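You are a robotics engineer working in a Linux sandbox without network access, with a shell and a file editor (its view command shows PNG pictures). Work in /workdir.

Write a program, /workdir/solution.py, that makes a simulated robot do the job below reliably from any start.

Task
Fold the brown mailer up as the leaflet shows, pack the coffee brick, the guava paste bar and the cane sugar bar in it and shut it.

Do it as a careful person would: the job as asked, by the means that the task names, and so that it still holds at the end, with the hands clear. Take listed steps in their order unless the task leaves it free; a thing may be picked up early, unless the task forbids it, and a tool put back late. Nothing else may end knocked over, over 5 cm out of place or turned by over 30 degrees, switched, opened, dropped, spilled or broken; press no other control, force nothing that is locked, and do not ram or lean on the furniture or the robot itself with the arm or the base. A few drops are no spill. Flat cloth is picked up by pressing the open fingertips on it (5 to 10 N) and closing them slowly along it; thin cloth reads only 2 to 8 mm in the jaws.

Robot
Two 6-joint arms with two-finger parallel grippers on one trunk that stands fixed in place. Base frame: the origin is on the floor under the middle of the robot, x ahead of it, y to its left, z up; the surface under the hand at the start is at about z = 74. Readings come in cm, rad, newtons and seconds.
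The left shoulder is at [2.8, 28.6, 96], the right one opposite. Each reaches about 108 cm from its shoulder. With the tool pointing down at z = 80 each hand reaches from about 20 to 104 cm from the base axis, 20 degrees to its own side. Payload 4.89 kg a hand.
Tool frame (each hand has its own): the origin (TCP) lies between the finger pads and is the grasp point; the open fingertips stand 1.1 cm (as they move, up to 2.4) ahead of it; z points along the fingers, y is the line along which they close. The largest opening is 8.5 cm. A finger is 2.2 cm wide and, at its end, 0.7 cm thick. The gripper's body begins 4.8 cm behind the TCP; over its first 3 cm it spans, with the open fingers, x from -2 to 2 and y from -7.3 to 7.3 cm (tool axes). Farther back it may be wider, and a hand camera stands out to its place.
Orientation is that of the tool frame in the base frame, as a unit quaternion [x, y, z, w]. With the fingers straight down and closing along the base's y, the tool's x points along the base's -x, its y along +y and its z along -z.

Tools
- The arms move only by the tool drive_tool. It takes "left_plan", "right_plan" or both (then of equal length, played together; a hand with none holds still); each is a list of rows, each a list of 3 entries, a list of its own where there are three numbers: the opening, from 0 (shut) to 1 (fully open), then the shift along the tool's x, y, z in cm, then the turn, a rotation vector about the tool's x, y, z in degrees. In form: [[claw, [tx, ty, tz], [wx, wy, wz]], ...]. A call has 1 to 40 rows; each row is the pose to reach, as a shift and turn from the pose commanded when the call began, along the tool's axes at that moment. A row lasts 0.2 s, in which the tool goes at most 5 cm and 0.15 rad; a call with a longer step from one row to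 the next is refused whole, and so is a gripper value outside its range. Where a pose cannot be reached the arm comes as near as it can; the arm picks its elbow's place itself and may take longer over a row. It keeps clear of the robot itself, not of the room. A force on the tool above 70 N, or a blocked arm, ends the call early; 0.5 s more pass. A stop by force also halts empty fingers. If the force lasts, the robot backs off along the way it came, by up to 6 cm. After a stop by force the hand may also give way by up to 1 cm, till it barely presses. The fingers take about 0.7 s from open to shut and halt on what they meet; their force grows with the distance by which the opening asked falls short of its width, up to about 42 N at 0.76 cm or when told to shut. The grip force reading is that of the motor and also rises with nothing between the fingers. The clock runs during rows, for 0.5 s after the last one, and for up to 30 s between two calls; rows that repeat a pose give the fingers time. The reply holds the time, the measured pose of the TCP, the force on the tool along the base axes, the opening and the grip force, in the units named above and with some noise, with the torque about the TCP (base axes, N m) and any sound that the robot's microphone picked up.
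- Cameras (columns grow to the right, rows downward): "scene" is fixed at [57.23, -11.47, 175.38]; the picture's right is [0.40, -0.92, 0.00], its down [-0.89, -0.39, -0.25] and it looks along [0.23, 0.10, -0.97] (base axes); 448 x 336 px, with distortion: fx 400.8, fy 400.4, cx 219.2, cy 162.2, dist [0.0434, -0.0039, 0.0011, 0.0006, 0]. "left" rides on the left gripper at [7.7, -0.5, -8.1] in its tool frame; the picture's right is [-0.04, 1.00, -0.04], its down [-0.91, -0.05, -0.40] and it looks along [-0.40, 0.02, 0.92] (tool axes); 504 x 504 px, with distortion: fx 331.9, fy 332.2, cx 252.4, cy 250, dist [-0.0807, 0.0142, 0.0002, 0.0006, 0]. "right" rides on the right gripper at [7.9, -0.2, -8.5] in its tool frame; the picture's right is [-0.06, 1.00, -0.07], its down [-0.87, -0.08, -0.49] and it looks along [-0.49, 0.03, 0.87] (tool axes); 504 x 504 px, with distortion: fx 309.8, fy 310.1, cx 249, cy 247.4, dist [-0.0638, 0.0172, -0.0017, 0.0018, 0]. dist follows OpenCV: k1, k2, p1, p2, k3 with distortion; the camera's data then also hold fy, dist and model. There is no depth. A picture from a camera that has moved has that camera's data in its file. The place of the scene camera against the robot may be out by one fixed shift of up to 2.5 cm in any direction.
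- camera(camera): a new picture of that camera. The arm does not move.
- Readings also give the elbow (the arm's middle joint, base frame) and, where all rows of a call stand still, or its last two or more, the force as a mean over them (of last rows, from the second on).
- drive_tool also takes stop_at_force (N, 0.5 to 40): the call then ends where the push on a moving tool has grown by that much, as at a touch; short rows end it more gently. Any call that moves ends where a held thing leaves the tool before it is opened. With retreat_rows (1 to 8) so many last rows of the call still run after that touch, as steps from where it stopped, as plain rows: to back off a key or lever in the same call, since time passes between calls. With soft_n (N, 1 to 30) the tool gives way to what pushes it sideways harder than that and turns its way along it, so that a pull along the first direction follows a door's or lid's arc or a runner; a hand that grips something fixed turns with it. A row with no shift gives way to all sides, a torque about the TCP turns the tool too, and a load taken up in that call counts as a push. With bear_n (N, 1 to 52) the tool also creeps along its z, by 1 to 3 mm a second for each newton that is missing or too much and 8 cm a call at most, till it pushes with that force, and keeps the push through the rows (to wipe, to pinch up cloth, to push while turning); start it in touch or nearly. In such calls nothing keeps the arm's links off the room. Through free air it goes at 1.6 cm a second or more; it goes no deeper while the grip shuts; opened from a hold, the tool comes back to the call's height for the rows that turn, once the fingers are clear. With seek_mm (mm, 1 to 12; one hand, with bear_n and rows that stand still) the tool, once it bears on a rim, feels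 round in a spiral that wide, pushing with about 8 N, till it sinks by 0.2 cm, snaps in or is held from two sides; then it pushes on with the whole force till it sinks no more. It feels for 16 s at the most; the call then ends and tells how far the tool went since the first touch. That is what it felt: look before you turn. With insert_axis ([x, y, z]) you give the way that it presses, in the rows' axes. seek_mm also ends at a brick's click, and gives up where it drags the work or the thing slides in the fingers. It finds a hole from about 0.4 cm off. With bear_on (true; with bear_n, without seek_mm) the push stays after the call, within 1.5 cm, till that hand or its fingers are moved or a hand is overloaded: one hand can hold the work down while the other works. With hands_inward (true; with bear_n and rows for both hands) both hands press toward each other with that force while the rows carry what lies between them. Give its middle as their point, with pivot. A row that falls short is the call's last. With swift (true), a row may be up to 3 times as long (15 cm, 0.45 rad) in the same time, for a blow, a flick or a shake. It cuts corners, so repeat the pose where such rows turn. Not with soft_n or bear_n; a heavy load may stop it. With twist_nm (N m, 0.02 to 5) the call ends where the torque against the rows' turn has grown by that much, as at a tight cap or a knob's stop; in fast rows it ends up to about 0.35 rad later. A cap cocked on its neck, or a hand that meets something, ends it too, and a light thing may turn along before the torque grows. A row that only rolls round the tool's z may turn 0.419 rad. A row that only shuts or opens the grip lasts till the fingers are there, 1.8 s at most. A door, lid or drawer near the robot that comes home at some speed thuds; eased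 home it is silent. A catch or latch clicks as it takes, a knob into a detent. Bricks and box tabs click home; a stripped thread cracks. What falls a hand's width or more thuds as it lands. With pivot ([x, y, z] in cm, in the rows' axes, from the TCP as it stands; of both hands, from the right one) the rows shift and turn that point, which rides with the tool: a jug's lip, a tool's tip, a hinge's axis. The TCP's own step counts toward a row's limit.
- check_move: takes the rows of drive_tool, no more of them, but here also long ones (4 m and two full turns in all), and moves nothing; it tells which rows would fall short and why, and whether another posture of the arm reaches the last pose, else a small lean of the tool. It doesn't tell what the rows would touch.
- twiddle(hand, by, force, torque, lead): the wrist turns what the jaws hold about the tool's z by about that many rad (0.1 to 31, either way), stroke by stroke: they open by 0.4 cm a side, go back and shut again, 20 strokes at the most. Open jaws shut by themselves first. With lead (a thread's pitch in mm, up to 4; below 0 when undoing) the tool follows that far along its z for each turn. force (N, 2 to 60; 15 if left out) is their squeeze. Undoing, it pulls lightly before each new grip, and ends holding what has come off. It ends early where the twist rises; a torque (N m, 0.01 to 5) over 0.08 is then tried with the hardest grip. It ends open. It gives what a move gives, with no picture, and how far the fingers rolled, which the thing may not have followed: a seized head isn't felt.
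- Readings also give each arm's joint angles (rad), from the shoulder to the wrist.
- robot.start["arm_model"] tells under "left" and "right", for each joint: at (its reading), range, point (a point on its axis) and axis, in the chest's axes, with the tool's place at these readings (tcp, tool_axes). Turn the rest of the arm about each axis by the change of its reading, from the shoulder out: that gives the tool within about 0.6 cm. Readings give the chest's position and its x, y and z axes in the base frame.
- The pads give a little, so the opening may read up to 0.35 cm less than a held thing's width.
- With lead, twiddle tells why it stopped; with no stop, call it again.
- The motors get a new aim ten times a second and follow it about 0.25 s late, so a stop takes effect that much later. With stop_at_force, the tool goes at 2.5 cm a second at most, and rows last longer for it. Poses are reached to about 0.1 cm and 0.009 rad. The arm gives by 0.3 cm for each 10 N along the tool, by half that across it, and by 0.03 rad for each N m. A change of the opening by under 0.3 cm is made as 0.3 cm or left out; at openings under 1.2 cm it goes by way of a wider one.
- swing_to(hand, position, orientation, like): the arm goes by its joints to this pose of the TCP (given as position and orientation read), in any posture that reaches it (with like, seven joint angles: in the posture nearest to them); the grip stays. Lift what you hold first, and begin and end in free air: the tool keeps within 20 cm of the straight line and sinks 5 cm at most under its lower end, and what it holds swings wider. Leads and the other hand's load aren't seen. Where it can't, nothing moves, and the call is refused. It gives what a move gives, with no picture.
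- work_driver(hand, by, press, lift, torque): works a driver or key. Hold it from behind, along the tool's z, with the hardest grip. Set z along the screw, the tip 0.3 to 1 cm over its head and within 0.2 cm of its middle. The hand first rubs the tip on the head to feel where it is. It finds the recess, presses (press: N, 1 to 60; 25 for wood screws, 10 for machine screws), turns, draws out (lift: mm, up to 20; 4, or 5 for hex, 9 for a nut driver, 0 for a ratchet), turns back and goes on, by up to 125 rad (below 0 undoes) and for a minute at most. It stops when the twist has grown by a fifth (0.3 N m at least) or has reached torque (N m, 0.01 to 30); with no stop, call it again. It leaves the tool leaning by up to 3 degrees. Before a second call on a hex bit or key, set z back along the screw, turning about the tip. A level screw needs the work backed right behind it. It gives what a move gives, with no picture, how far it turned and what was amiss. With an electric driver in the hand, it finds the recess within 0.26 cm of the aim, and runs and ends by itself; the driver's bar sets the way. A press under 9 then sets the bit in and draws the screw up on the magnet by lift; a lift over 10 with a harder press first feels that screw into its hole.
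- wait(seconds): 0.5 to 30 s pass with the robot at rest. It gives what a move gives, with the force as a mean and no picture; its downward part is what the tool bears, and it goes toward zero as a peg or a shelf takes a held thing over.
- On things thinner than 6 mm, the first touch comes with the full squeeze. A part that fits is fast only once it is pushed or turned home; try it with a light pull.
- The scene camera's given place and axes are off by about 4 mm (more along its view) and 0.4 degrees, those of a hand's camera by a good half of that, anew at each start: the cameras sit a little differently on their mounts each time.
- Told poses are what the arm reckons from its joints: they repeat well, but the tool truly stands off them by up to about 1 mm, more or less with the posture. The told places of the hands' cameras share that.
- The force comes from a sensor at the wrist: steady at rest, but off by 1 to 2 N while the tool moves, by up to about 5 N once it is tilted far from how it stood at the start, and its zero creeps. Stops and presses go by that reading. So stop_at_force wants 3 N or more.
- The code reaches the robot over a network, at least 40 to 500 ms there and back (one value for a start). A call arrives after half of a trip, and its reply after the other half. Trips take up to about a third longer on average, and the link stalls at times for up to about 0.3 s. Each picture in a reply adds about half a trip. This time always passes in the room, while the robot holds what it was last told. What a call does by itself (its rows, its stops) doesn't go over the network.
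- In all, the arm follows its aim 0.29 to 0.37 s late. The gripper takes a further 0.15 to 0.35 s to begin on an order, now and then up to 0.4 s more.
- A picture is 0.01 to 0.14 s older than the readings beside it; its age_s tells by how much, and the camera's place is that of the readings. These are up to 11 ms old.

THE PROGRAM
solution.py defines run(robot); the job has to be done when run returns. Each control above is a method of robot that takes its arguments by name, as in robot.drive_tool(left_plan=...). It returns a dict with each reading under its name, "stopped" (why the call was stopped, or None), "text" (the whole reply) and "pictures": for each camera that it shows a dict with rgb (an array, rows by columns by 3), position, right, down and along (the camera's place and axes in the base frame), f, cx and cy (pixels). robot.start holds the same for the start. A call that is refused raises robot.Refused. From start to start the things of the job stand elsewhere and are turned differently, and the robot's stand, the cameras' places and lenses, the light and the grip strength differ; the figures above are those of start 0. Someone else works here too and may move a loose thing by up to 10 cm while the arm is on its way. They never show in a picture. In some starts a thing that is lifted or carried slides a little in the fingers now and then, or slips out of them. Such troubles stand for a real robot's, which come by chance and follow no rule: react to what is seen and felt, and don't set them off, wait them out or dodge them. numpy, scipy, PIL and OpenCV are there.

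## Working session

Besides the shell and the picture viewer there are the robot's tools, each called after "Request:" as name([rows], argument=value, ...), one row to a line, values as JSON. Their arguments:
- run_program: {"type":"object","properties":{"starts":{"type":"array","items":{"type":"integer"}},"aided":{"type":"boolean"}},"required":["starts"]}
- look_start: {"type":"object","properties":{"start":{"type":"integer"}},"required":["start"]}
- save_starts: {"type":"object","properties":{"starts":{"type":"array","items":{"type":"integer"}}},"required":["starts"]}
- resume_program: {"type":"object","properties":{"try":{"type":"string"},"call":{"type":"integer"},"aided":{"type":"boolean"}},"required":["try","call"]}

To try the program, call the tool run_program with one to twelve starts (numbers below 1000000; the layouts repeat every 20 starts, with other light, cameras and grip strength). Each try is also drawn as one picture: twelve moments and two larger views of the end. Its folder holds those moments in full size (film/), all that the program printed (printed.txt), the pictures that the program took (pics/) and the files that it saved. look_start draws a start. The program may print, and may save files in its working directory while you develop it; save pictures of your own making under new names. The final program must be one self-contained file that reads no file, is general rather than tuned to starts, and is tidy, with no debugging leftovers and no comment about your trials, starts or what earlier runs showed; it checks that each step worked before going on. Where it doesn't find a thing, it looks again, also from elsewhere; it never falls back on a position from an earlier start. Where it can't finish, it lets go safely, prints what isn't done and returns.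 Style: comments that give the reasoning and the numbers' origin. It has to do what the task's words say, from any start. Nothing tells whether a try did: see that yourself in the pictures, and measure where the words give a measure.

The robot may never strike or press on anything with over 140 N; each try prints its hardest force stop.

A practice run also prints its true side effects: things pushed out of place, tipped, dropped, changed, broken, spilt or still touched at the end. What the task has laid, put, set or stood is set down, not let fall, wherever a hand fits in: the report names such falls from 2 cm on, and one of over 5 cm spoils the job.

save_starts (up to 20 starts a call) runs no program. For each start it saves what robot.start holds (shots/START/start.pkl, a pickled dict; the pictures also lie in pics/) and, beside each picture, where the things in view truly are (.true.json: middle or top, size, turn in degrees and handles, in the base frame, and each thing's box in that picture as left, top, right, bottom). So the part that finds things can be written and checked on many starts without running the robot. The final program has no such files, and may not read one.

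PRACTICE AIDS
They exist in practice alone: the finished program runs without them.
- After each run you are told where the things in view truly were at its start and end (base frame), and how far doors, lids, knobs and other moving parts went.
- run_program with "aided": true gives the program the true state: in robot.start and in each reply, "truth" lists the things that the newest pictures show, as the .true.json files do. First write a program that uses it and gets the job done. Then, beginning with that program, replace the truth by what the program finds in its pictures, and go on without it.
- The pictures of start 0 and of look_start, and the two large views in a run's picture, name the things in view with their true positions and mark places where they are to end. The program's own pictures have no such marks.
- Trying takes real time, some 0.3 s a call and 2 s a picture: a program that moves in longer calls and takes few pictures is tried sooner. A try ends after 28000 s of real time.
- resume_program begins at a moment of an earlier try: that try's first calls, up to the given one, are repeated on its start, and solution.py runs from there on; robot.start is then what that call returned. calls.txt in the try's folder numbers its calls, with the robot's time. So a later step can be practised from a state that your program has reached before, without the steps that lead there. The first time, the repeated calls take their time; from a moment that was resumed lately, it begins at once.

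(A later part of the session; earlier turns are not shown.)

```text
truly, parts that move: brown mailer left front ear turns from 90 (shut) to 0 (open) degrees: -0 at the start, -72.1 to 166.9 on the way, 89.5 at the end; brown mailer front wall turns from 90 (shut) to 0 (open) degrees: 0 at the start, 0 to 161.1 on the way, 89.3 at the end; brown mailer left outer wall turns from 90 (shut) to 0 (open) degrees: -0 at the start, -0 to 90.4 on the way, 89.6 at the end; brown mailer left wall top turns from 90 (shut) to 0 (open) degrees: -0 at the start, -0.4 to 96 on the way, 94.7 at the end; brown mailer left inner wall turns from 90 (shut) to 0 (open) degrees: -0 at the start, -0 to 107.1 on the way, 84.6 at the end; brown mailer left back ear turns from 90 (shut) to 0 (open) degrees: 0 at the start, -76.2 to 161.3 on the way, 89.4 at the end; brown mailer right inner wall turns from 90 (shut) to 0 (open) degrees: -0 at the start, -0 to 109.4 on the way, 92.4 at the end; brown mailer right front ear turns from 90 (shut) to 0 (open) degrees: -0 at the start, -72.1 to 165.4 on the way, 89.5 at the end
Trouble: the front wall did not come up.
The mailer is folded, packed and shut.

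start 245: the program ran to its end; ended at 698 s after 325 calls; force stops 0; side effects: none; picture: runs/045_start245/film.png
truly, at the start (base frame, cm): brown mailer middle [63.3, 1.0, 74.8], turned -110.0 degrees; coffee brick middle [65.7, -21.1, 75.6], turned -113.0 degrees; brown mailer inside top [63.6, 0.9, 75.0], turned -110.0 degrees; guava paste bar middle [87.5, -27.1, 75.6], turned -134.0 degrees; cane sugar bar middle [57.1, 27.7, 75.4], turned -154.0 degrees; brown mailer left front ear middle [59.4, 14.5, 74.8], turned to -0.0 degrees (shut 90.0, open 0.0); brown mailer left wall top middle [68.9, 16.2, 74.8], turned to -0.0 degrees (shut 90.0, open 0.0); brown mailer left inner wall middle [70.1, 19.5, 74.8], turned to -0.0 degrees (shut 90.0, open 0.0); brown mailer left outer wall middle [67.6, 12.9, 74.8], turned to -0.0 degrees (shut 90.0, open 0.0); brown mailer front wall middle [55.4, 4.0, 74.8], turned to 0.0 degrees (shut 90.0, open 0.0); brown mailer left back ear middle [74.9, 8.7, 74.8], turned to 0.0 degrees (shut 90.0, open 0.0); brown mailer back wall middle [71.1, -1.9, 74.8], turned to -0.0 degrees (shut 90.0, open 0.0); brown mailer left lid wing middle [82.5, 5.2, 74.8], turned to 0.0 degrees (shut 90.0, open 0.0); brown mailer right front ear middle [51.6, -6.6, 74.8], turned to -0.0 degrees (shut 90.0, open 0.0); brown mailer right inner wall middle [56.4, -17.4, 74.8], turned to -0.0 degrees (shut 90.0, open 0.0); brown mailer lid middle [78.9, -4.7, 74.8], turned to -0.0 degrees (shut 90.0, open 0.0)
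truly, at the end (base frame, cm): brown mailer middle [64.2, 1.3, 74.8], turned -111.0 degrees; brown mailer right wall top middle [61.0, -7.2, 81.3], turned to 94.5 degrees (shut 90.0, open 0.0); brown mailer left wall top middle [67.3, 9.7, 81.3], turned to 94.6 degrees (shut 90.0, open 0.0); brown mailer right outer wall middle [60.9, -7.5, 78.1], turned to 89.6 degrees (shut 90.0, open 0.0); brown mailer left outer wall middle [67.4, 10.0, 78.1], turned to 89.6 degrees (shut 90.0, open 0.0); brown mailer right inner wall middle [61.1, -6.8, 78.1], turned to 84.9 degrees (shut 90.0, open 0.0); brown mailer right lid wing middle [61.5, -6.3, 78.7], turned to 95.4 degrees (shut 90.0, open 0.0); brown mailer left inner wall middle [67.2, 9.3, 78.1], turned to 84.7 degrees (shut 90.0, open 0.0); brown mailer left lid wing middle [67.1, 8.7, 78.7], turned to 95.4 degrees (shut 90.0, open 0.0); brown mailer lid middle [64.2, 1.2, 81.1], turned to 91.4 degrees (shut 90.0, open 0.0); brown mailer front wall middle [59.3, 3.1, 78.0], turned to 89.2 degrees (shut 90.0, open 0.0); brown mailer tuck flap middle [59.6, 3.0, 78.0], turned to 88.3 degrees (shut 90.0, open 0.0); brown mailer back wall middle [68.9, -0.5, 78.1], turned to 91.1 degrees (shut 90.0, open 0.0); leaflet middle [103.3, 21.2, 87.9], turned -79.0 degrees
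truly, parts that move: brown mailer left front ear turns from 90 (shut) to 0 (open) degrees: -0 at the start, -72.8 to 165.3 on the way, 89.4 at the end; brown mailer left wall top turns from 90 (shut) to 0 (open) degrees: -0 at the start, -0.4 to 96.4 on the way, 94.6 at the end; brown mailer left inner wall turns from 90 (shut) to 0 (open) degrees: -0 at the start, -0 to 109.9 on the way, 84.7 at the end; brown mailer left outer wall turns from 90 (shut) to 0 (open) degrees: -0 at the start, -0 to 90.4 on the way, 89.6 at the end; brown mailer front wall turns from 90 (shut) to 0 (open) degrees: 0 at the start, 0 to 161.6 on the way, 89.2 at the end; brown mailer left back ear turns from 90 (shut) to 0 (open) degrees: 0 at the start, -76.6 to 163.6 on the way, 89.4 at the end; brown mailer back wall turns from 90 (shut) to 0 (open) degrees: -0 at the start, -0 to 162.1 on the way, 91.1 at the end; brown mailer left lid wing turns from 90 (shut) to 0 (open) degrees: 0 at the start, -0.1 to 172 on the way, 95.4 at the end
The mailer is folded, packed and shut.

start 255: the program ran to its end; ended at 744 s after 359 calls; force stops 0; side effects: none; picture: runs/045_start255/film.png
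truly, at the start (base frame, cm): brown mailer middle [67.2, 14.1, 73.5], turned -109.0 degrees; coffee brick middle [91.5, -6.1, 74.4], turned 142.0 degrees; brown mailer inside top [67.6, 14.0, 73.7], turned -109.0 degrees; guava paste bar middle [56.9, 44.6, 74.2], turned 59.0 degrees; cane sugar bar middle [78.8, -22.6, 74.3], turned -7.0 degrees; brown mailer left front ear middle [63.1, 27.4, 73.5], turned to -0.0 degrees (shut 90.0, open 0.0); brown mailer left outer wall middle [71.3, 26.0, 73.5], turned to -0.0 degrees (shut 90.0, open 0.0); brown mailer left wall top middle [72.5, 29.4, 73.5], turned to -0.0 degrees (shut 90.0, open 0.0); brown mailer left inner wall middle [73.6, 32.7, 73.5], turned to -0.0 degrees (shut 90.0, open 0.0); brown mailer front wall middle [59.3, 16.8, 73.5], turned to 0.0 degrees (shut 90.0, open 0.0); brown mailer right inner wall middle [60.9, -4.5, 73.5], turned to -0.0 degrees (shut 90.0, open 0.0); brown mailer left back ear middle [78.7, 22.1, 73.5], turned to 0.0 degrees (shut 90.0, open 0.0); brown mailer right wall top middle [62.0, -1.2, 73.5], turned to -0.0 degrees (shut 90.0, open 0.0); brown mailer right outer wall middle [63.2, 2.2, 73.5], turned to -0.0 degrees (shut 90.0, open 0.0); brown mailer back wall middle [75.2, 11.4, 73.5], turned to -0.0 degrees (shut 90.0, open 0.0); brown mailer right back ear middle [71.4, 0.8, 73.5], turned to 0.0 degrees (shut 90.0, open 0.0)
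truly, at the end (base frame, cm): brown mailer middle [67.7, 14.8, 73.5], turned -108.0 degrees; brown mailer right wall top middle [65.0, 6.2, 80.0], turned to 94.2 degrees (shut 90.0, open 0.0); brown mailer left wall top middle [70.4, 23.4, 80.0], turned to 94.4 degrees (shut 90.0, open 0.0); brown mailer right outer wall middle [64.9, 5.8, 76.8], turned to 89.6 degrees (shut 90.0, open 0.0); brown mailer left outer wall middle [70.5, 23.7, 76.8], turned to 89.6 degrees (shut 90.0, open 0.0); brown mailer right inner wall middle [65.1, 6.5, 76.8], turned to 85.1 degrees (shut 90.0, open 0.0); brown mailer right lid wing middle [65.4, 7.1, 77.5], turned to 95.3 degrees (shut 90.0, open 0.0); brown mailer left inner wall middle [70.3, 23.0, 76.8], turned to 84.9 degrees (shut 90.0, open 0.0); brown mailer left lid wing middle [70.2, 22.3, 77.5], turned to 95.3 degrees (shut 90.0, open 0.0); brown mailer lid middle [67.7, 14.7, 79.8], turned to 91.4 degrees (shut 90.0, open 0.0); brown mailer front wall middle [62.7, 16.3, 76.8], turned to 89.3 degrees (shut 90.0, open 0.0); brown mailer tuck flap middle [63.0, 16.2, 76.7], turned to 88.2 degrees (shut 90.0, open 0.0); brown mailer back wall middle [72.5, 13.2, 76.8], turned to 91.1 degrees (shut 90.0, open 0.0); leaflet middle [107.3, 21.7, 86.7], turned -82.0 degrees
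truly, parts that move: brown mailer left front ear turns from 90 (shut) to 0 (open) degrees: -0 at the start, -66 to 167.4 on the way, 89.4 at the end; brown mailer left outer wall turns from 90 (shut) to 0 (open) degrees: -0 at the start, -0 to 90.4 on the way, 89.6 at the end; brown mailer left wall top turns from 90 (shut) to 0 (open) degrees: -0 at the start, -0.4 to 96.7 on the way, 94.4 at the end; brown mailer left inner wall turns from 90 (shut) to 0 (open) degrees: -0 at the start, -0 to 99 on the way, 84.9 at the end; brown mailer front wall turns from 90 (shut) to 0 (open) degrees: 0 at the start, 0 to 159.4 on the way, 89.3 at the end; brown mailer right inner wall turns from 90 (shut) to 0 (open) degrees: -0 at the start, -0 to 109.5 on the way, 85.1 at the end; brown mailer left back ear turns from 90 (shut) to 0 (open) degrees: 0 at the start, -76.3 to 159.5 on the way, 89.4 at the end; brown mailer right wall top turns from 90 (shut) to 0 (open) degrees: -0 at the start, -0.5 to 96.4 on the way, 94.2 at the end
Trouble: the front wall did not come up.
The mailer is folded, packed and shut.

start 246: the program ran to its end; ended at 693 s after 322 calls; force stops 0; side effects: none; picture: runs/045_start246/film.png
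truly, at the start (base frame, cm): brown mailer middle [61.7, -0.2, 73.5], turned -78.0 degrees; coffee brick middle [64.4, 25.0, 74.3], turned -16.0 degrees; brown mailer inside top [62.1, -0.1, 73.6], turned -78.0 degrees; guava paste bar middle [59.0, -25.7, 74.2], turned 158.0 degrees; cane sugar bar middle [73.2, -22.0, 74.2], turned 93.0 degrees; brown mailer left wall top middle [58.2, 15.6, 73.5], turned to -0.0 degrees (shut 90.0, open 0.0); brown mailer left inner wall middle [57.5, 19.0, 73.5], turned to -0.0 degrees (shut 90.0, open 0.0); brown mailer left outer wall middle [59.0, 12.1, 73.5], turned to -0.0 degrees (shut 90.0, open 0.0); brown mailer left front ear middle [51.2, 9.0, 73.5], turned to -0.0 degrees (shut 90.0, open 0.0); brown mailer left back ear middle [67.3, 12.6, 73.5], turned to 0.0 degrees (shut 90.0, open 0.0); brown mailer right inner wall middle [65.9, -19.4, 73.5], turned to -0.0 degrees (shut 90.0, open 0.0); brown mailer right front ear middle [56.1, -13.0, 73.5], turned to -0.0 degrees (shut 90.0, open 0.0); brown mailer front wall middle [53.5, -2.0, 73.5], turned to 0.0 degrees (shut 90.0, open 0.0); brown mailer right wall top middle [65.2, -16.0, 73.5], turned to -0.0 degrees (shut 90.0, open 0.0); brown mailer right outer wall middle [64.4, -12.5, 73.5], turned to -0.0 degrees (shut 90.0, open 0.0); brown mailer back wall middle [69.9, 1.6, 73.5], turned to -0.0 degrees (shut 90.0, open 0.0)
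truly, at the end (base frame, cm): brown mailer middle [61.7, -0.5, 73.5], turned -77.0 degrees; brown mailer left wall top middle [59.7, 8.3, 80.0], turned to 94.2 degrees (shut 90.0, open 0.0); brown mailer right wall top middle [63.7, -9.3, 80.0], turned to 94.7 degrees (shut 90.0, open 0.0); brown mailer left outer wall middle [59.6, 8.6, 76.8], turned to 89.6 degrees (shut 90.0, open 0.0); brown mailer right outer wall middle [63.7, -9.6, 76.8], turned to 89.6 degrees (shut 90.0, open 0.0); brown mailer left inner wall middle [59.8, 7.9, 76.8], turned to 85.1 degrees (shut 90.0, open 0.0); brown mailer right inner wall middle [63.6, -8.9, 76.8], turned to 84.7 degrees (shut 90.0, open 0.0); brown mailer left lid wing middle [60.1, 7.3, 77.4], turned to 95.3 degrees (shut 90.0, open 0.0); brown mailer right lid wing middle [63.6, -8.2, 77.4], turned to 95.2 degrees (shut 90.0, open 0.0); brown mailer lid middle [61.7, -0.5, 79.8], turned to 91.4 degrees (shut 90.0, open 0.0); brown mailer front wall middle [56.6, -1.6, 76.7], turned to 89.2 degrees (shut 90.0, open 0.0); brown mailer tuck flap middle [56.9, -1.6, 76.6], turned to 88.2 degrees (shut 90.0, open 0.0); brown mailer back wall middle [66.6, 0.6, 76.8], turned to 91.1 degrees (shut 90.0, open 0.0)
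truly, parts that move: brown mailer left wall top turns from 90 (shut) to 0 (open) degrees: -0 at the start, -0.4 to 96.6 on the way, 94.2 at the end; brown mailer left inner wall turns from 90 (shut) to 0 (open) degrees: -0 at the start, -0 to 109.5 on the way, 85.1 at the end; brown mailer left outer wall turns from 90 (shut) to 0 (open) degrees: -0 at the start, -0 to 90.4 on the way, 89.6 at the end; brown mailer left front ear turns from 90 (shut) to 0 (open) degrees: -0 at the start, -73.9 to 166.6 on the way, 89.5 at the end; brown mailer left back ear turns from 90 (shut) to 0 (open) degrees: 0 at the start, -76.8 to 161.5 on the way, 89.5 at the end; brown mailer right inner wall turns from 90 (shut) to 0 (open) degrees: -0 at the start, -0 to 109.2 on the way, 84.7 at the end; brown mailer right front ear turns from 90 (shut) to 0 (open) degrees: -0 at the start, -73.9 to 165.6 on the way, 89.4 at the end; brown mailer front wall turns from 90 (shut) to 0 (open) degrees: 0 at the start, 0 to 161.5 on the way, 89.2 at the end
The mailer is folded, packed and shut.

start 244: the program ran to its end; ended at 723 s after 348 calls; force stops 0; side effects: none; picture: runs/045_start244/film.png
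truly, at the start (base frame, cm): brown mailer middle [54.1, -19.0, 73.9], turned -92.0 degrees; coffee brick middle [50.5, 23.8, 74.8], turned -108.0 degrees; brown mailer inside top [54.5, -19.0, 74.1], turned -92.0 degrees; guava paste bar middle [62.2, -39.2, 74.6], turned 117.0 degrees; cane sugar bar middle [49.9, -49.6, 74.6], turned -132.0 degrees; brown mailer right inner wall middle [53.4, -38.7, 73.9], turned to -0.0 degrees (shut 90.0, open 0.0); brown mailer right wall top middle [53.5, -35.2, 73.9], turned to -0.0 degrees (shut 90.0, open 0.0); brown mailer right front ear middle [45.5, -30.0, 73.9], turned to -0.0 degrees (shut 90.0, open 0.0); brown mailer right outer wall middle [53.7, -31.6, 73.9], turned to -0.0 degrees (shut 90.0, open 0.0); brown mailer left inner wall middle [54.8, 0.6, 73.9], turned to -0.0 degrees (shut 90.0, open 0.0); brown mailer left wall top middle [54.7, -2.9, 73.9], turned to -0.0 degrees (shut 90.0, open 0.0); brown mailer left outer wall middle [54.6, -6.4, 73.9], turned to -0.0 degrees (shut 90.0, open 0.0); brown mailer right back ear middle [62.0, -30.6, 73.9], turned to 0.0 degrees (shut 90.0, open 0.0); brown mailer left back ear middle [62.8, -8.1, 73.9], turned to 0.0 degrees (shut 90.0, open 0.0); brown mailer left front ear middle [46.3, -7.5, 73.9], turned to -0.0 degrees (shut 90.0, open 0.0); brown mailer front wall middle [45.7, -18.7, 73.9], turned to 0.0 degrees (shut 90.0, open 0.0)
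truly, at the end (base frame, cm): brown mailer middle [54.0, -18.5, 73.9], turned -90.0 degrees; brown mailer left wall top middle [54.1, -9.4, 80.4], turned to 93.6 degrees (shut 90.0, open 0.0); brown mailer right wall top middle [54.0, -27.5, 80.4], turned to 94.7 degrees (shut 90.0, open 0.0); brown mailer left outer wall middle [54.1, -9.1, 77.2], turned to 89.6 degrees (shut 90.0, open 0.0); brown mailer right outer wall middle [54.0, -27.8, 77.2], turned to 89.6 degrees (shut 90.0, open 0.0); brown mailer left inner wall middle [54.1, -9.8, 77.2], turned to 85.8 degrees (shut 90.0, open 0.0); brown mailer right inner wall middle [54.0, -27.1, 77.2], turned to 84.7 degrees (shut 90.0, open 0.0); brown mailer left lid wing middle [54.3, -10.5, 77.8], turned to 95.3 degrees (shut 90.0, open 0.0); brown mailer right lid wing middle [54.1, -26.4, 77.8], turned to 95.3 degrees (shut 90.0, open 0.0); brown mailer lid middle [54.1, -18.5, 80.2], turned to 91.4 degrees (shut 90.0, open 0.0); brown mailer back wall middle [59.1, -18.5, 77.2], turned to 91.1 degrees (shut 90.0, open 0.0); brown mailer tuck flap middle [49.1, -18.4, 77.1], turned to 88.2 degrees (shut 90.0, open 0.0); brown mailer front wall middle [48.8, -18.4, 77.2], turned to 89.3 degrees (shut 90.0, open 0.0)
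truly, parts that move: brown mailer right inner wall turns from 90 (shut) to 0 (open) degrees: -0 at the start, -0 to 99.3 on the way, 84.7 at the end; brown mailer right wall top turns from 90 (shut) to 0 (open) degrees: -0 at the start, -0.3 to 97.4 on the way, 94.7 at the end; brown mailer right front ear turns from 90 (shut) to 0 (open) degrees: -0 at the start, -73.6 to 165.8 on the way, 89.4 at the end; brown mailer right outer wall turns from 90 (shut) to 0 (open) degrees: -0 at the start, -0 to 90.4 on the way, 89.6 at the end; brown mailer left inner wall turns from 90 (shut) to 0 (open) degrees: -0 at the start, -0 to 109.9 on the way, 85.8 at the end; brown mailer left wall top turns from 90 (shut) to 0 (open) degrees: -0 at the start, -0.4 to 97.2 on the way, 93.6 at the end; brown mailer left outer wall turns from 90 (shut) to 0 (open) degrees: -0 at the start, -0 to 90.4 on the way, 89.6 at the end; brown mailer right back ear turns from 90 (shut) to 0 (open) degrees: 0 at the start, -77.4 to 160.2 on the way, 89.4 at the end
Trouble: the coffee brick is not between the fingers.
The mailer is folded, packed and shut.

start 249: the program ran to its end; ended at 783 s after 361 calls; force stops 0; side effects: none; picture: runs/045_start249/film.png
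truly, at the start (base frame, cm): brown mailer middle [81.4, 0.7, 74.4], turned 93.0 degrees; coffee brick middle [69.6, 25.2, 75.3], turned 1.0 degrees; brown mailer inside top [81.0, 0.7, 74.6], turned 93.0 degrees; guava paste bar middle [58.0, -24.5, 75.1], turned -131.0 degrees; cane sugar bar middle [72.5, -31.5, 75.1], turned -17.0 degrees; brown mailer right lid wing middle [64.3, 10.4, 74.4], turned to 0.0 degrees (shut 90.0, open 0.0); brown mailer right back ear middle [72.6, 11.5, 74.4], turned to 0.0 degrees (shut 90.0, open 0.0); brown mailer tuck flap middle [57.0, -0.6, 74.4], turned to -0.0 degrees (shut 90.0, open 0.0); brown mailer lid middle [64.8, -0.2, 74.4], turned to -0.0 degrees (shut 90.0, open 0.0); brown mailer right inner wall middle [80.4, 20.3, 74.4], turned to -0.0 degrees (shut 90.0, open 0.0); brown mailer right wall top middle [80.6, 16.8, 74.4], turned to -0.0 degrees (shut 90.0, open 0.0); brown mailer right outer wall middle [80.8, 13.3, 74.4], turned to -0.0 degrees (shut 90.0, open 0.0); brown mailer back wall middle [73.0, 0.2, 74.4], turned to -0.0 degrees (shut 90.0, open 0.0); brown mailer left lid wing middle [65.4, -10.7, 74.4], turned to 0.0 degrees (shut 90.0, open 0.0); brown mailer left back ear middle [73.8, -11.0, 74.4], turned to 0.0 degrees (shut 90.0, open 0.0); brown mailer left inner wall middle [82.5, -19.0, 74.4], turned to -0.0 degrees (shut 90.0, open 0.0)
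truly, at the end (base frame, cm): brown mailer middle [78.9, -0.3, 74.4], turned -97.0 degrees; brown mailer left wall top middle [80.1, 8.6, 80.9], turned to 86.0 degrees (shut 90.0, open 0.0); brown mailer right wall top middle [77.8, -9.2, 80.9], turned to 94.6 degrees (shut 90.0, open 0.0); brown mailer left outer wall middle [80.1, 9.0, 77.7], turned to 89.6 degrees (shut 90.0, open 0.0); brown mailer right outer wall middle [77.7, -9.6, 77.7], turned to 89.6 degrees (shut 90.0, open 0.0); brown mailer left inner wall middle [80.0, 8.3, 77.8], turned to 93.4 degrees (shut 90.0, open 0.0); brown mailer right inner wall middle [77.8, -8.9, 77.7], turned to 84.7 degrees (shut 90.0, open 0.0); brown mailer left lid wing middle [80.1, 7.6, 78.3], turned to 95.4 degrees (shut 90.0, open 0.0); brown mailer right lid wing middle [78.1, -8.2, 78.3], turned to 95.4 degrees (shut 90.0, open 0.0); brown mailer lid middle [79.0, -0.3, 80.7], turned to 91.4 degrees (shut 90.0, open 0.0); brown mailer back wall middle [84.0, -1.0, 77.7], turned to 91.1 degrees (shut 90.0, open 0.0); brown mailer tuck flap middle [74.1, 0.3, 77.6], turned to 88.2 degrees (shut 90.0, open 0.0); brown mailer front wall middle [73.8, 0.4, 77.6], turned to 89.3 degrees (shut 90.0, open 0.0); leaflet middle [110.7, -7.4, 87.5], turned -92.0 degrees
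truly, parts that move: brown mailer right lid wing turns from 90 (shut) to 0 (open) degrees: 0 at the start, -0.4 to 172 on the way, 95.4 at the end; brown mailer right back ear turns from 90 (shut) to 0 (open) degrees: 0 at the start, -75.7 to 164.2 on the way, 89.5 at the end; brown mailer tuck flap turns from 90 (shut) to 0 (open) degrees: -0 at the start, -0.7 to 117.5 on the way, 88.2 at the end; brown mailer lid turns from 90 (shut) to 0 (open) degrees: -0 at the start, -4.4 to 91.5 on the way, 91.4 at the end; brown mailer right inner wall turns from 90 (shut) to 0 (open) degrees: -0 at the start, -0 to 109.4 on the way, 84.7 at the end; brown mailer right wall top turns from 90 (shut) to 0 (open) degrees: -0 at the start, -0.3 to 97.5 on the way, 94.6 at the end; brown mailer right outer wall turns from 90 (shut) to 0 (open) degrees: -0 at the start, -0 to 90.4 on the way, 89.6 at the end; brown mailer back wall turns from 90 (shut) to 0 (open) degrees: -0 at the start, -0 to 162 on the way, 91.1 at the end
The mailer is folded, packed and shut.

start 240: the program ran to its end; ended at 788 s after 341 calls; force stops 0; side effects: none; picture: runs/045_start240/film.png
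truly, at the start (base frame, cm): brown mailer middle [72.2, 4.4, 74.2], turned 93.0 degrees; coffee brick middle [97.2, -25.0, 75.1], turned 153.0 degrees; brown mailer inside top [71.8, 4.3, 74.3], turned 93.0 degrees; guava paste bar middle [61.5, 27.2, 74.9], turned 163.0 degrees; cane sugar bar middle [83.2, -28.2, 74.9], turned 148.0 degrees; brown mailer right lid wing middle [55.0, 14.1, 74.2], turned to 0.0 degrees (shut 90.0, open 0.0); brown mailer right back ear middle [63.4, 15.2, 74.2], turned to 0.0 degrees (shut 90.0, open 0.0); brown mailer right outer wall middle [71.5, 16.9, 74.2], turned to -0.0 degrees (shut 90.0, open 0.0); brown mailer right wall top middle [71.3, 20.5, 74.2], turned to -0.0 degrees (shut 90.0, open 0.0); brown mailer right inner wall middle [71.2, 24.0, 74.2], turned to -0.0 degrees (shut 90.0, open 0.0); brown mailer lid middle [55.5, 3.5, 74.2], turned to -0.0 degrees (shut 90.0, open 0.0); brown mailer back wall middle [63.8, 3.9, 74.2], turned to -0.0 degrees (shut 90.0, open 0.0); brown mailer tuck flap middle [47.7, 3.1, 74.2], turned to -0.0 degrees (shut 90.0, open 0.0); brown mailer left inner wall middle [73.2, -15.3, 74.2], turned to -0.0 degrees (shut 90.0, open 0.0); brown mailer right front ear middle [79.8, 16.0, 74.2], turned to -0.0 degrees (shut 90.0, open 0.0); brown mailer left wall top middle [73.0, -11.8, 74.2], turned to -0.0 degrees (shut 90.0, open 0.0)
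truly, at the end (base frame, cm): brown mailer middle [73.2, 4.1, 74.2], turned -89.0 degrees; brown mailer left wall top middle [73.0, 13.1, 80.7], turned to 94.7 degrees (shut 90.0, open 0.0); brown mailer right wall top middle [73.4, -5.0, 80.7], turned to 94.0 degrees (shut 90.0, open 0.0); brown mailer left outer wall middle [73.0, 13.4, 77.5], turned to 89.6 degrees (shut 90.0, open 0.0); brown mailer right outer wall middle [73.4, -5.3, 77.5], turned to 89.6 degrees (shut 90.0, open 0.0); brown mailer left inner wall middle [73.0, 12.7, 77.5], turned to 84.7 degrees (shut 90.0, open 0.0); brown mailer left lid wing middle [73.2, 12.0, 78.1], turned to 95.4 degrees (shut 90.0, open 0.0); brown mailer right inner wall middle [73.4, -4.6, 77.5], turned to 85.4 degrees (shut 90.0, open 0.0); brown mailer right lid wing middle [73.6, -3.9, 78.1], turned to 95.4 degrees (shut 90.0, open 0.0); brown mailer lid middle [73.2, 4.1, 80.5], turned to 91.4 degrees (shut 90.0, open 0.0); brown mailer back wall middle [78.3, 4.2, 77.5], turned to 91.1 degrees (shut 90.0, open 0.0); brown mailer tuck flap middle [68.3, 3.9, 77.3], turned to 88.2 degrees (shut 90.0, open 0.0); brown mailer front wall middle [68.0, 3.9, 77.4], turned to 89.2 degrees (shut 90.0, open 0.0); leaflet middle [109.8, 14.2, 87.3], turned -73.0 degrees
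truly, parts that move: brown mailer right lid wing turns from 90 (shut) to 0 (open) degrees: 0 at the start, -0.3 to 172 on the way, 95.4 at the end; brown mailer right back ear turns from 90 (shut) to 0 (open) degrees: 0 at the start, -73.2 to 162.2 on the way, 89.4 at the end; brown mailer right outer wall turns from 90 (shut) to 0 (open) degrees: -0 at the start, -0 to 90.4 on the way, 89.6 at the end; brown mailer right wall top turns from 90 (shut) to 0 (open) degrees: -0 at the start, -0 to 97.2 on the way, 94 at the end; brown mailer right inner wall turns from 90 (shut) to 0 (open) degrees: -0 at the start, -0 to 108.5 on the way, 85.4 at the end; brown mailer lid turns from 90 (shut) to 0 (open) degrees: -0 at the start, -4.5 to 91.5 on the way, 91.4 at the end; brown mailer back wall turns from 90 (shut) to 0 (open) degrees: -0 at the start, -0 to 161.1 on the way, 91.1 at the end; brown mailer tuck flap turns from 90 (shut) to 0 (open) degrees: -0 at the start, -0.7 to 118.4 on the way, 88.2 at the end
The mailer is folded, packed and shut.
```

```bash
cd /workdir && cp -r src old/src_045; cat sc.py; python sc.py 045; cat x_scoop.py; for s in 241 251 255; do echo == $s; grep -n "crease_front\|nestle\|PRINT" runs/045_start$s/log.txt | cut -c1-150 | head -32; done
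```

```text
import json,glob,sys,re,numpy as np
exec(open('src/a_model.py').read())
for f in sorted(sum((glob.glob('runs/%s*/looks.txt'%a) for a in sys.argv[1:]),[])):
    L=[json.loads(l) for l in open(f)]; T=open(f.replace('looks','log')).read().split('\n')
    for i,l in enumerate(L[:-1]):
        if l['where'].startswith('crease_front'):
            a,b=l['before'],L[i+1]['before']; m=Mailer(a['origin'],a['yaw'])
            ns=[t.split() for t in T if 'nestle' in t and L[i-1]['n']<int(t.split()[0])<l['n']]
            if ns: print(f[5:17],'yaw %4.0f'%a['yaw'],m.from_base(b['origin'])[:2].round(2),'%.1f'%(b['yaw']-a['yaw']),'front %.0f'%b['folds']['front'],*ns[-1][2:9],len(ns),'back %.0f'%a['folds']['back'])
045_start201 yaw  -90 [-0.02  0.09] -0.2 front 46 l 0.04 -12.75 0.10 F0 -18 3 8 back 89
045_start227 yaw  -90 [-0.01  0.01] -0.2 front 47 l 0.07 -12.75 -0.01 F1 -19 4 10 back 89
045_start231 yaw -112 [0.04 0.02] 0.1 front 45 l -0.03 -12.73 -0.12 F2 -20 4 9 back 0
045_start240 yaw  -90 [-0.05  0.04] 0.1 front 45 r 0.05 -12.73 -0.12 F2 -19 4 9 back 89
045_start241 yaw  -90 [-0.04  0.14] -0.4 front 1 l -0.03 -12.76 0.04 F3 -18 4 7 back 89
045_start241 yaw  -90 [-0.    0.06] -0.1 front 46 l -0.04 -12.75 0.05 F2 -19 4 7 back 89
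045_start244 yaw  -92 [-0.01 -0.01] -0.0 front 47 l -0.01 -12.76 -0.24 F1 -19 4 10 back 0
045_start245 yaw -110 [-0.02  0.25] -0.6 front 45 l -0.04 -12.75 0.09 F0 -20 4 8 back 0
045_start246 yaw  -78 [0.06 0.01] 0.1 front 45 r 0.06 -12.74 0.17 F1 -17 3 6 back 0
045_start247 yaw  -90 [0.02 0.06] -0.2 front 46 l 0.02 -12.76 0.04 F2 -18 4 8 back 89
045_start249 yaw  -95 [0.03 0.08] -0.2 front 45 l 0.06 -12.75 0.06 F3 -19 3 8 back 90
045_start251 yaw -113 [0.01 0.16] -0.2 front -2 l 0.02 -12.70 -0.05 F2 -19 3 9 back 0
045_start251 yaw -113 [0.01 0.06] 0.1 front 45 l 0.09 -12.66 -0.09 F2 -17 4 7 back 0
045_start255 yaw -109 [0.01 0.07] -0.3 front 1 l 0.04 -12.71 0.01 F2 -20 5 8 back 0
045_start255 yaw -109 [-0.02 -0.  ] -0.1 front 45 l -0.00 -12.71 0.01 F-1 -18 4 8 back -0

def xscoop(self):
    holder, worker = self.lead()
    self.rest(); self.eyes.look()
    self.hold_base(holder)
    spy=self.arms.robot
    def front():
        for t in self.arms.reading.get('truth') or []:
            if t['name']=='brown mailer front wall': return t['now']
        return np.nan
    y = FRONT_END - 1.5
    worker.go([((16, -11, 14), DOWN, 7.2), ((6, y - 3, 9),), ((0, y, 5),)], 20)
    for k,(rate,push,fine) in enumerate([(1.5,20,1),(12,20,1),(1.5,24,0),(12,24,0),(1.5,12,0),(12,12,0),(5,12,0),(1.5,20,0),(12,20,0),(12,8,0),(1.5,24,0),(12,24,0),(12,16,0)]):
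        if k%4==0: self.eyes.look()
        worker.go([((0, y, 2.5),DOWN),((0, y, 0.3),)], 8)
        hand=worker; zero = hand.force()
        for _ in range(16):
            force, tip = hand.force() - zero, hand.aim()[0]
            down = force[2]; p = -force[1] - 0.4 * max(down, 0)
            if 1<down < 7 and abs(p - push) < 2: break
            sink = np.clip((3 - down) * 0.03 + 0.1 * (down < 0.7), -0.15, 0.2)
            on = np.clip((push - p) * 0.017 + 0.2 * (p < 1.5), -0.1, 0.4)
            hand.shift(vec(0, on if down > 0.7 else 0, -sink))
        t0=hand.tip()
        def edge(angle):
            roll = min(rate * angle, 35)
            depth = np.interp(angle, (10, 65, 100), (0, 0.6, 1.4))
            point = spot({'front': angle}, 'front', 0, FRONT_END + depth, 0.1)
            turn = tool(pitch=roll)
            return point + turn @ vec(0.7, 0, 0.4) + rx(roll - 14) @ vec(0, -0.4, 0), turn
        preload = worker.aim()[0] - edge(0)[0]
        angles=[0.5, 1.5, 3, 5, 7.5,10,15,17] if rate<3 else [0.5,1,1.5,2,2.5,3,5,7.5,10,15,17]
        o=[]
        for part in ([[a] for a in angles] if fine else [angles]):
            worker.go([(point + preload, turn) for point, turn in map(edge, part)], 8)
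            f=hand.force()-zero; o.append('%g:%.1f/%.0f,%.0f'%(part[-1],front(),-f[1],f[2]))
        log('X',rate,push,'y%.2f p%.0f d%.0f'%(t0[1],p,down),*o)
        worker.go([(worker.aim()[0]+(0,-1.5,0),),((0,-13.5,4),DOWN),((0,-10.8,3),),((0,-10.8,t0[2]+0.3),),((0,-10.8,2.5),)],10)
RealJob.steps=lambda s:[('a',s.survey),*([] if FACING else [('b',lambda:s.mailer.faces_robot() or (s.raise_back(),s.turn_round()))]),('x',lambda:xscoop(s))]
FACING=False; TRIES=1
== 241
70:  81 crease_front:13 l 0.01 -13.29 2.60 F0 -1 0 g7.25
71:  82 crease_front:14 l -0.00 -13.26 0.25 F0 0 0 g7.25
72:  83 nestle:12 l -0.02 -13.17 0.14 F0 0 0 g7.25
73:  84 nestle:12 l -0.04 -13.23 0.04 F0 0 1 g7.25
74:  85 nestle:12 l -0.01 -12.92 0.04 F0 -3 4 g7.29
75:  86 nestle:12 l -0.02 -12.77 0.03 F1 -11 5 g7.29
76:  87 nestle:12 l -0.02 -12.76 0.03 F1 -15 4 g7.29
77:  88 nestle:12 l -0.02 -12.76 0.03 F1 -15 4 g7.29
78:  89 nestle:12 l -0.03 -12.76 0.04 F3 -18 4 g7.33
79:  90 crease_front:29 l -0.02 -7.02 4.74 F0 0 0 g7.10
80:  91 crease_front:29 l -0.06 -9.01 4.06 F0 0 0 g7.10
81:  92 crease_front:30 l 16.00 -10.92 13.98 F0 0 -1 g7.10
85: L 98 crease_front:32 s0.73  err 0.01 0.02 0.01 y0.0  front 1/nan
86:PRINT Trouble: the front wall did not come up.
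100:  118 crease_front:13 l 0.01 -13.25 2.55 F0 0 0 g7.25
101:  119 crease_front:14 l 0.01 -13.20 0.31 F0 0 0 g7.25
102:  120 nestle:12 l -0.00 -13.23 0.11 F0 0 0 g7.25
103:  121 nestle:12 l -0.05 -13.21 0.03 F1 0 1 g7.25
104:  122 nestle:12 l -0.03 -12.90 0.02 F0 -2 4 g7.29
105:  123 nestle:12 l -0.04 -12.76 0.04 F2 -11 4 g7.33
106:  124 nestle:12 l -0.04 -12.76 0.05 F2 -15 3 g7.33
107:  125 nestle:12 l -0.04 -12.76 0.05 F2 -15 3 g7.33
108:  126 nestle:12 l -0.04 -12.75 0.05 F2 -19 4 g7.33
109:  127 crease_front:29 l 0.01 -7.10 4.75 F-1 -2 -1 g7.22 front=79
110:  128 crease_front:29 l -0.00 -9.05 4.03 F1 0 0 g7.18 front=58
111:  129 crease_front:30 l 15.99 -10.87 14.07 F0 0 -1 g7.18 front=46
115: L 135 crease_front:32 s0.67  err -0.04 0.08 0.01 y-0.1  front 46/nan
324:PRINT The mailer is folded, packed and shut.
== 251
16:  17 crease_front:13 l 0.03 -13.28 2.51 F0 0 1 g7.19
17:  18 crease_front:14 l 0.05 -13.35 0.31 F0 0 1 g7.24
18:  19 nestle:12 l 0.02 -13.35 0.16 F0 0 0 g7.19
19:  20 nestle:12 l -0.00 -13.31 -0.10 F0 0 0 g7.19
20:  21 nestle:12 l -0.01 -13.30 -0.10 F0 0 4 g7.24
21:  22 nestle:12 l 0.01 -12.97 -0.08 F0 -3 5 g7.28
22:  23 nestle:12 l 0.03 -12.71 -0.08 F-1 -6 4 g7.24
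23:  24 nestle:12 l 0.02 -12.70 -0.08 F0 -11 6 g7.24
24:  25 nestle:12 l 0.01 -12.71 -0.07 F1 -17 7 g7.28
25:  26 nestle:12 l 0.01 -12.71 -0.06 F2 -17 4 g7.28
26:  27 nestle:12 l 0.02 -12.70 -0.05 F2 -19 3 g7.28
27:  28 crease_front:29 l -0.02 -7.01 4.79 F0 0 1 g7.24
28:  29 crease_front:29 l -0.01 -8.93 4.11 F0 0 1 g7.24
29:  30 crease_front:30 l 15.99 -11.03 14.11 F-1 -1 2 g7.24
33: L 36 crease_front:32 s0.74  err -0.06 0.05 0.05 y-0.0  front -2/nan
34:PRINT Trouble: the front wall did not come up.
46:  52 crease_front:13 l 0.12 -13.25 2.47 F0 0 1 g7.24
47:  53 crease_front:14 l 0.07 -13.30 0.36 F-1 1 1 g7.24
48:  54 nestle:12 l 0.08 -13.23 0.19 F0 1 1 g7.24
49:  55 nestle:12 l 0.11 -12.88 0.04 F0 0 1 g7.24
50:  56 nestle:12 l 0.08 -12.86 -0.10 F0 0 2 g7.24
51:  57 nestle:12 l 0.10 -12.66 -0.12 F-1 -6 4 g7.24
52:  58 nestle:12 l 0.10 -12.66 -0.12 F-1 -12 5 g7.24
53:  59 nestle:12 l 0.10 -12.66 -0.12 F-1 -15 6 g7.24
54:  60 nestle:12 l 0.09 -12.66 -0.09 F2 -17 4 g7.28
55:  61 crease_front:29 l 0.09 -7.02 4.71 F0 -1 0 g7.19 front=80
56:  62 crease_front:29 l 0.08 -8.99 4.02 F0 -1 1 g7.24 front=58
57:  63 crease_front:30 l 16.11 -11.02 14.02 F-1 0 2 g7.24 front=46
61: L 69 crease_front:32 s0.70  err -0.10 0.02 0.05 y-0.2  front 45/nan
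311:PRINT The mailer is folded, packed and shut.
== 255
16:  17 crease_front:13 l 0.01 -13.33 2.51 F-1 0 0 g7.25
17:  18 crease_front:14 l 0.04 -13.35 0.33 F0 0 0 g7.25
18:  19 nestle:12 l 0.04 -13.28 0.15 F0 0 -1 g7.25
19:  20 nestle:12 l 0.05 -13.27 0.01 F-2 -1 1 g7.28
20:  21 nestle:12 l 0.03 -12.90 0.01 F0 -1 1 g7.25
21:  22 nestle:12 l 0.04 -12.72 -0.00 F-1 -9 5 g7.28
22:  23 nestle:12 l 0.05 -12.71 0.01 F0 -14 4 g7.28
23:  24 nestle:12 l 0.05 -12.71 0.01 F0 -15 4 g7.28
24:  25 nestle:12 l 0.04 -12.71 0.01 F1 -16 2 g7.28
25:  26 nestle:12 l 0.04 -12.71 0.01 F2 -20 5 g7.28
26:  27 crease_front:29 l 0.09 -7.07 4.77 F0 -2 1 g7.25
27:  28 crease_front:29 l 0.10 -9.02 4.07 F0 0 0 g7.25
28:  29 crease_front:30 l 15.98 -11.01 14.00 F0 -1 0 g7.25
32: L 35 crease_front:32 s0.76  err -0.04 -0.05 -0.05 y0.1  front 1/nan
33:PRINT Trouble: the front wall did not come up.
45:  51 crease_front:13 l 0.01 -13.29 2.50 F0 0 -1 g7.25
46:  52 crease_front:14 l -0.01 -13.35 0.33 F0 1 0 g7.25
47:  53 nestle:12 l 0.03 -13.28 0.11 F0 1 0 g7.25
48:  54 nestle:12 l 0.05 -13.27 -0.02 F0 1 1 g7.25
49:  55 nestle:12 l 0.04 -12.98 -0.01 F0 -3 4 g7.28
50:  56 nestle:12 l -0.02 -12.74 -0.00 F-1 -2 2 g7.25
51:  57 nestle:12 l 0.00 -12.71 -0.00 F-1 -12 6 g7.28
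52:  58 nestle:12 l 0.01 -12.71 0.01 F0 -15 5 g7.28
53:  59 nestle:12 l -0.00 -12.71 0.01 F-1 -14 2 g7.25
54:  60 nestle:12 l -0.00 -12.71 0.01 F-1 -18 4 g7.25
55:  61 crease_front:29 l 0.04 -7.14 4.75 F0 -2 -1 g7.12 front=79
56:  62 crease_front:29 l 0.02 -9.10 3.99 F0 -1 0 g7.12 front=57
57:  63 crease_front:30 l 16.05 -11.01 13.99 F-1 0 0 g7.12 front=46
61: L 69 crease_front:32 s0.71  err -0.07 -0.05 0.05 y0.0  front 45/nan
311:PRINT The mailer is folded, packed and shut.
```

```bash
cd /workdir && for d in runs/044_*; do echo $d; grep "^X" $d/log.txt | cut -c1-200; done; python sc.py 041 042 043 | cut -c1-110
```

```text
runs/044_start202
X 1.5 20 y-12.73 p19 d5 0.5:0.0/21,2 1.5:0.4/18,-0 3:2.1/16,-1 5:3.8/15,-1 7.5:5.7/17,-1 10:8.6/17,-1 15:14.4/19,-1 17:16.7/19,-0
X 12 20 y-12.46 p18 d4 0.5:2.7/21,3 1:4.6/20,6 1.5:6.7/22,9 2:8.7/21,11 2.5:10.7/19,14 3:12.4/17,14 5:12.4/17,11 7.5:12.5/19,5 10:15.6/11,0 15:19.8/10,-2 17:22.7/10,-2
X 1.5 24 y-12.42 p24 d5 17:24.8/11,-1
X 12 24 y-12.30 p24 d5 17:25.9/5,-3
X 1.5 12 y-12.63 p10 d2 17:23.5/7,-2
X 12 12 y-12.61 p10 d2 17:22.8/4,-2
X 5 12 y-12.66 p13 d3 17:22.7/3,-3
X 1.5 20 y-12.64 p19 d2 17:25.7/8,-1
X 12 20 y-12.64 p20 d5 17:25.1/4,-3
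X 12 8 y-12.61 p8 d3 17:21.3/5,-2
X 1.5 24 y-12.50 p23 d5 17:28.1/6,-2
X 12 24 y-12.47 p23 d3 17:26.6/4,-3
X 12 16 y-12.65 p17 d4 17:24.3/4,-2
runs/044_start216
X 1.5 20 y-13.15 p-0 d-0 0.5:0.0/0,-0 1.5:0.0/0,-0 3:0.0/0,0 5:0.0/0,-0 7.5:0.0/0,-0 10:0.0/0,-1 15:0.0/2,-1 17:0.0/5,-3
X 12 20 y-13.18 p-1 d-0 0.5:0.0/0,0 1:0.0/0,-0 1.5:0.0/0,0 2:0.0/-1,-0 2.5:0.0/0,-0 3:0.0/1,1 5:0.0/1,-0 7.5:0.0/1,0 10:0.0/0,-0 15:0.0/4,-2 17:0.0/5,-3
X 1.5 24 y-13.18 p-0 d-0 17:0.0/4,-3
X 12 24 y-13.10 p0 d0 17:0.0/4,-2
X 1.5 12 y-13.16 p-0 d-0 17:0.0/4,-2
X 12 12 y-12.82 p7 d3 17:0.0/19,-12
X 5 12 y-13.11 p-0 d0 17:0.0/4,-3
X 1.5 20 y-13.14 p0 d0 17:0.0/4,-2
X 12 20 y-13.12 p-0 d-1 17:0.0/4,-3
X 12 8 y-13.12 p1 d0 17:0.0/5,-3
X 1.5 24 y-13.15 p-0 d-0 17:0.0/3,-1
X 12 24 y-13.08 p-0 d0 17:0.0/4,-2
X 12 16 y-13.14 p-1 d0 17:0.0/4,-3
runs/044_start227
X 1.5 20 y-12.66 p21 d4 0.5:0.0/22,3 1.5:0.4/23,2 3:1.2/22,1 5:3.3/18,-1 7.5:5.9/20,-1 10:8.4/21,-1 15:0.0/0,-1 17:0.0/-0,-1
X 12 20 y-12.42 p18 d3 0.5:1.6/20,6 1:3.6/20,8 1.5:5.6/21,9 2:7.4/21,12 2.5:8.9/22,14 3:10.0/18,14 5:9.9/20,12 7.5:9.9/22,6 10:9.9/22,2 15:14.9/24,1 17:17.2/24,2
X 1.5 24 y-12.39 p23 d4 17:19.4/21,2
X 12 24 y-12.29 p24 d3 17:25.1/5,-4
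X 1.5 12 y-12.63 p12 d4 17:21.8/6,-2
X 12 12 y-12.62 p10 d6 17:20.5/5,-3
X 5 12 y-12.63 p12 d4 17:22.0/6,-3
X 1.5 20 y-12.65 p18 d5 17:24.4/7,-2
X 12 20 y-12.59 p19 d4 17:24.3/6,-2
X 12 8 y-12.62 p8 d5 17:20.3/4,-3
X 1.5 24 y-12.53 p23 d3 17:27.8/4,-2
X 12 24 y-12.53 p22 d3 17:26.0/5,-3
X 12 16 y-12.58 p16 d4 17:23.2/4,-4
041_start100 yaw  -90 [-0.1  0.1] 0.6 front 46 r -0.05 -12.75 -0.00 F0 -22 4 10 back 88
041_start104 yaw  -92 [0.1 0.1] -0.3 front 46 l -0.02 -12.70 -0.26 F2 -19 2 10 back 0
041_start106 yaw  -78 [0.02 0.1 ] 0.3 front 46 r 0.07 -12.77 0.16 F3 -20 4 7 back 0
041_start107 yaw  -90 [0.  0.1] -0.3 front 46 l 0.03 -12.81 -0.03 F2 -22 3 10 back 88
041_start111 yaw -112 [0. 0.] -0.1 front 46 l -0.10 -12.79 0.20 F1 -19 2 7 back 0
041_start119 yaw  -96 [ 3.61 -6.08] -0.6 front 46 l 0.01 -12.80 0.13 F0 -19 2 8 back 0
042_start201 yaw  -90 [-0.06  0.22] -0.6 front 5 l -0.05 -12.75 0.11 F3 -21 5 8 back 89
042_start202 yaw  -90 [0.09 0.23] -0.7 front 43 l 0.01 -12.73 -0.19 F1 -22 5 11 back 0
042_start203 yaw -107 [-0.15  0.12] -0.4 front 45 l -0.01 -12.79 0.21 F1 -19 3 6 back 0
042_start205 yaw -110 [-0.13  0.12] -0.4 front 46 l 0.02 -12.71 0.18 F3 -21 3 8 back 0
042_start208 yaw -108 [-0.    0.13] -0.3 front 46 l 0.01 -12.72 -0.06 F2 -22 3 10 back 0
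042_start209 yaw  -95 [0.03 0.1 ] -0.6 front 45 l -0.01 -12.79 -0.13 F2 -22 5 10 back 90
042_start210 yaw -106 [-0.05  0.11] -0.2 front 45 l -0.02 -12.71 0.06 F0 -20 3 9 back 0
042_start212 yaw  -62 [0.04 0.17] 0.3 front 42 r 0.06 -12.78 0.08 F2 -21 5 8 back 0
042_start213 yaw -135 [0.02 0.17] -0.3 front 42 l 0.06 -12.76 0.15 F2 -21 5 8 back 0
042_start215 yaw -109 [-0.05  0.12] -0.4 front 45 l 0.08 -12.76 0.22 F2 -21 4 7 back 0
042_start216 yaw  -74 [-0.05  0.09] 0.0 front 45 r 0.00 -12.79 -0.25 F0 -20 4 8 back 0
042_start217 yaw  -82 [0.11 0.12] 0.3 front 46 r -0.03 -12.78 -0.22 F2 -21 2 10 back 0
043_start201 yaw  -90 [-0.02  0.26] -0.8 front 1 l 0.04 -12.75 0.11 F1 -23 4 9 back 89
043_start201 yaw  -91 [-0.02  0.14] -0.2 front 46 l 0.07 -12.74 0.13 F1 -21 4 8 back 89
043_start213 yaw -135 [-0.01  0.18] -0.4 front 42 l 0.09 -12.78 0.13 F-1 -21 5 7 back 0
043_start217 yaw  -82 [0.09 0.12] 0.4 front 46 r -0.01 -12.81 -0.23 F2 -21 5 10 back 0
043_start220 yaw  -90 [0.01 0.18] 0.3 front 45 r 0.01 -12.80 0.02 F3 -20 4 8 back 89
043_start224 yaw  -92 [-0.05  0.14] -0.1 front 45 l 0.04 -12.70 -0.30 F3 -18 2 10 back 0
043_start226 yaw  -77 [0.06 0.15] 0.5 front 46 r 0.06 -12.74 0.09 F0 -20 3 9 back 0
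043_start227 yaw  -90 [0.03 0.15] -0.5 front -0 l -0.05 -12.73 -0.04 F3 -23 4 11 back 89
043_start227 yaw  -90 [-0.01  0.22] -0.5 front -0 l -0.07 -12.72 -0.02 F3 -23 5 10 back 89
043_start227 yaw  -91 [0.03 0.12] -0.4 front 46 l 0.03 -12.75 -0.04 F4 -21 4 10 back 89
043_start231 yaw -112 [0.08 0.16] -0.1 front 45 l -0.01 -12.70 -0.14 F1 -21 4 9 back 0
043_start234 yaw  -95 [-0.    0.14] -0.4 front 45 l -0.03 -12.74 0.13 F1 -20 4 8 back 0
043_start238 yaw  -72 [-0.01  0.13] 0.4 front 46 r 0.03 -12.77 0.01 F1 -21 5 8 back 0
043_start239 yaw  -96 [ 3.68 -5.94] -0.5 front 45 l -0.06 -12.73 0.01 F3 -21 5 8 back 0
```

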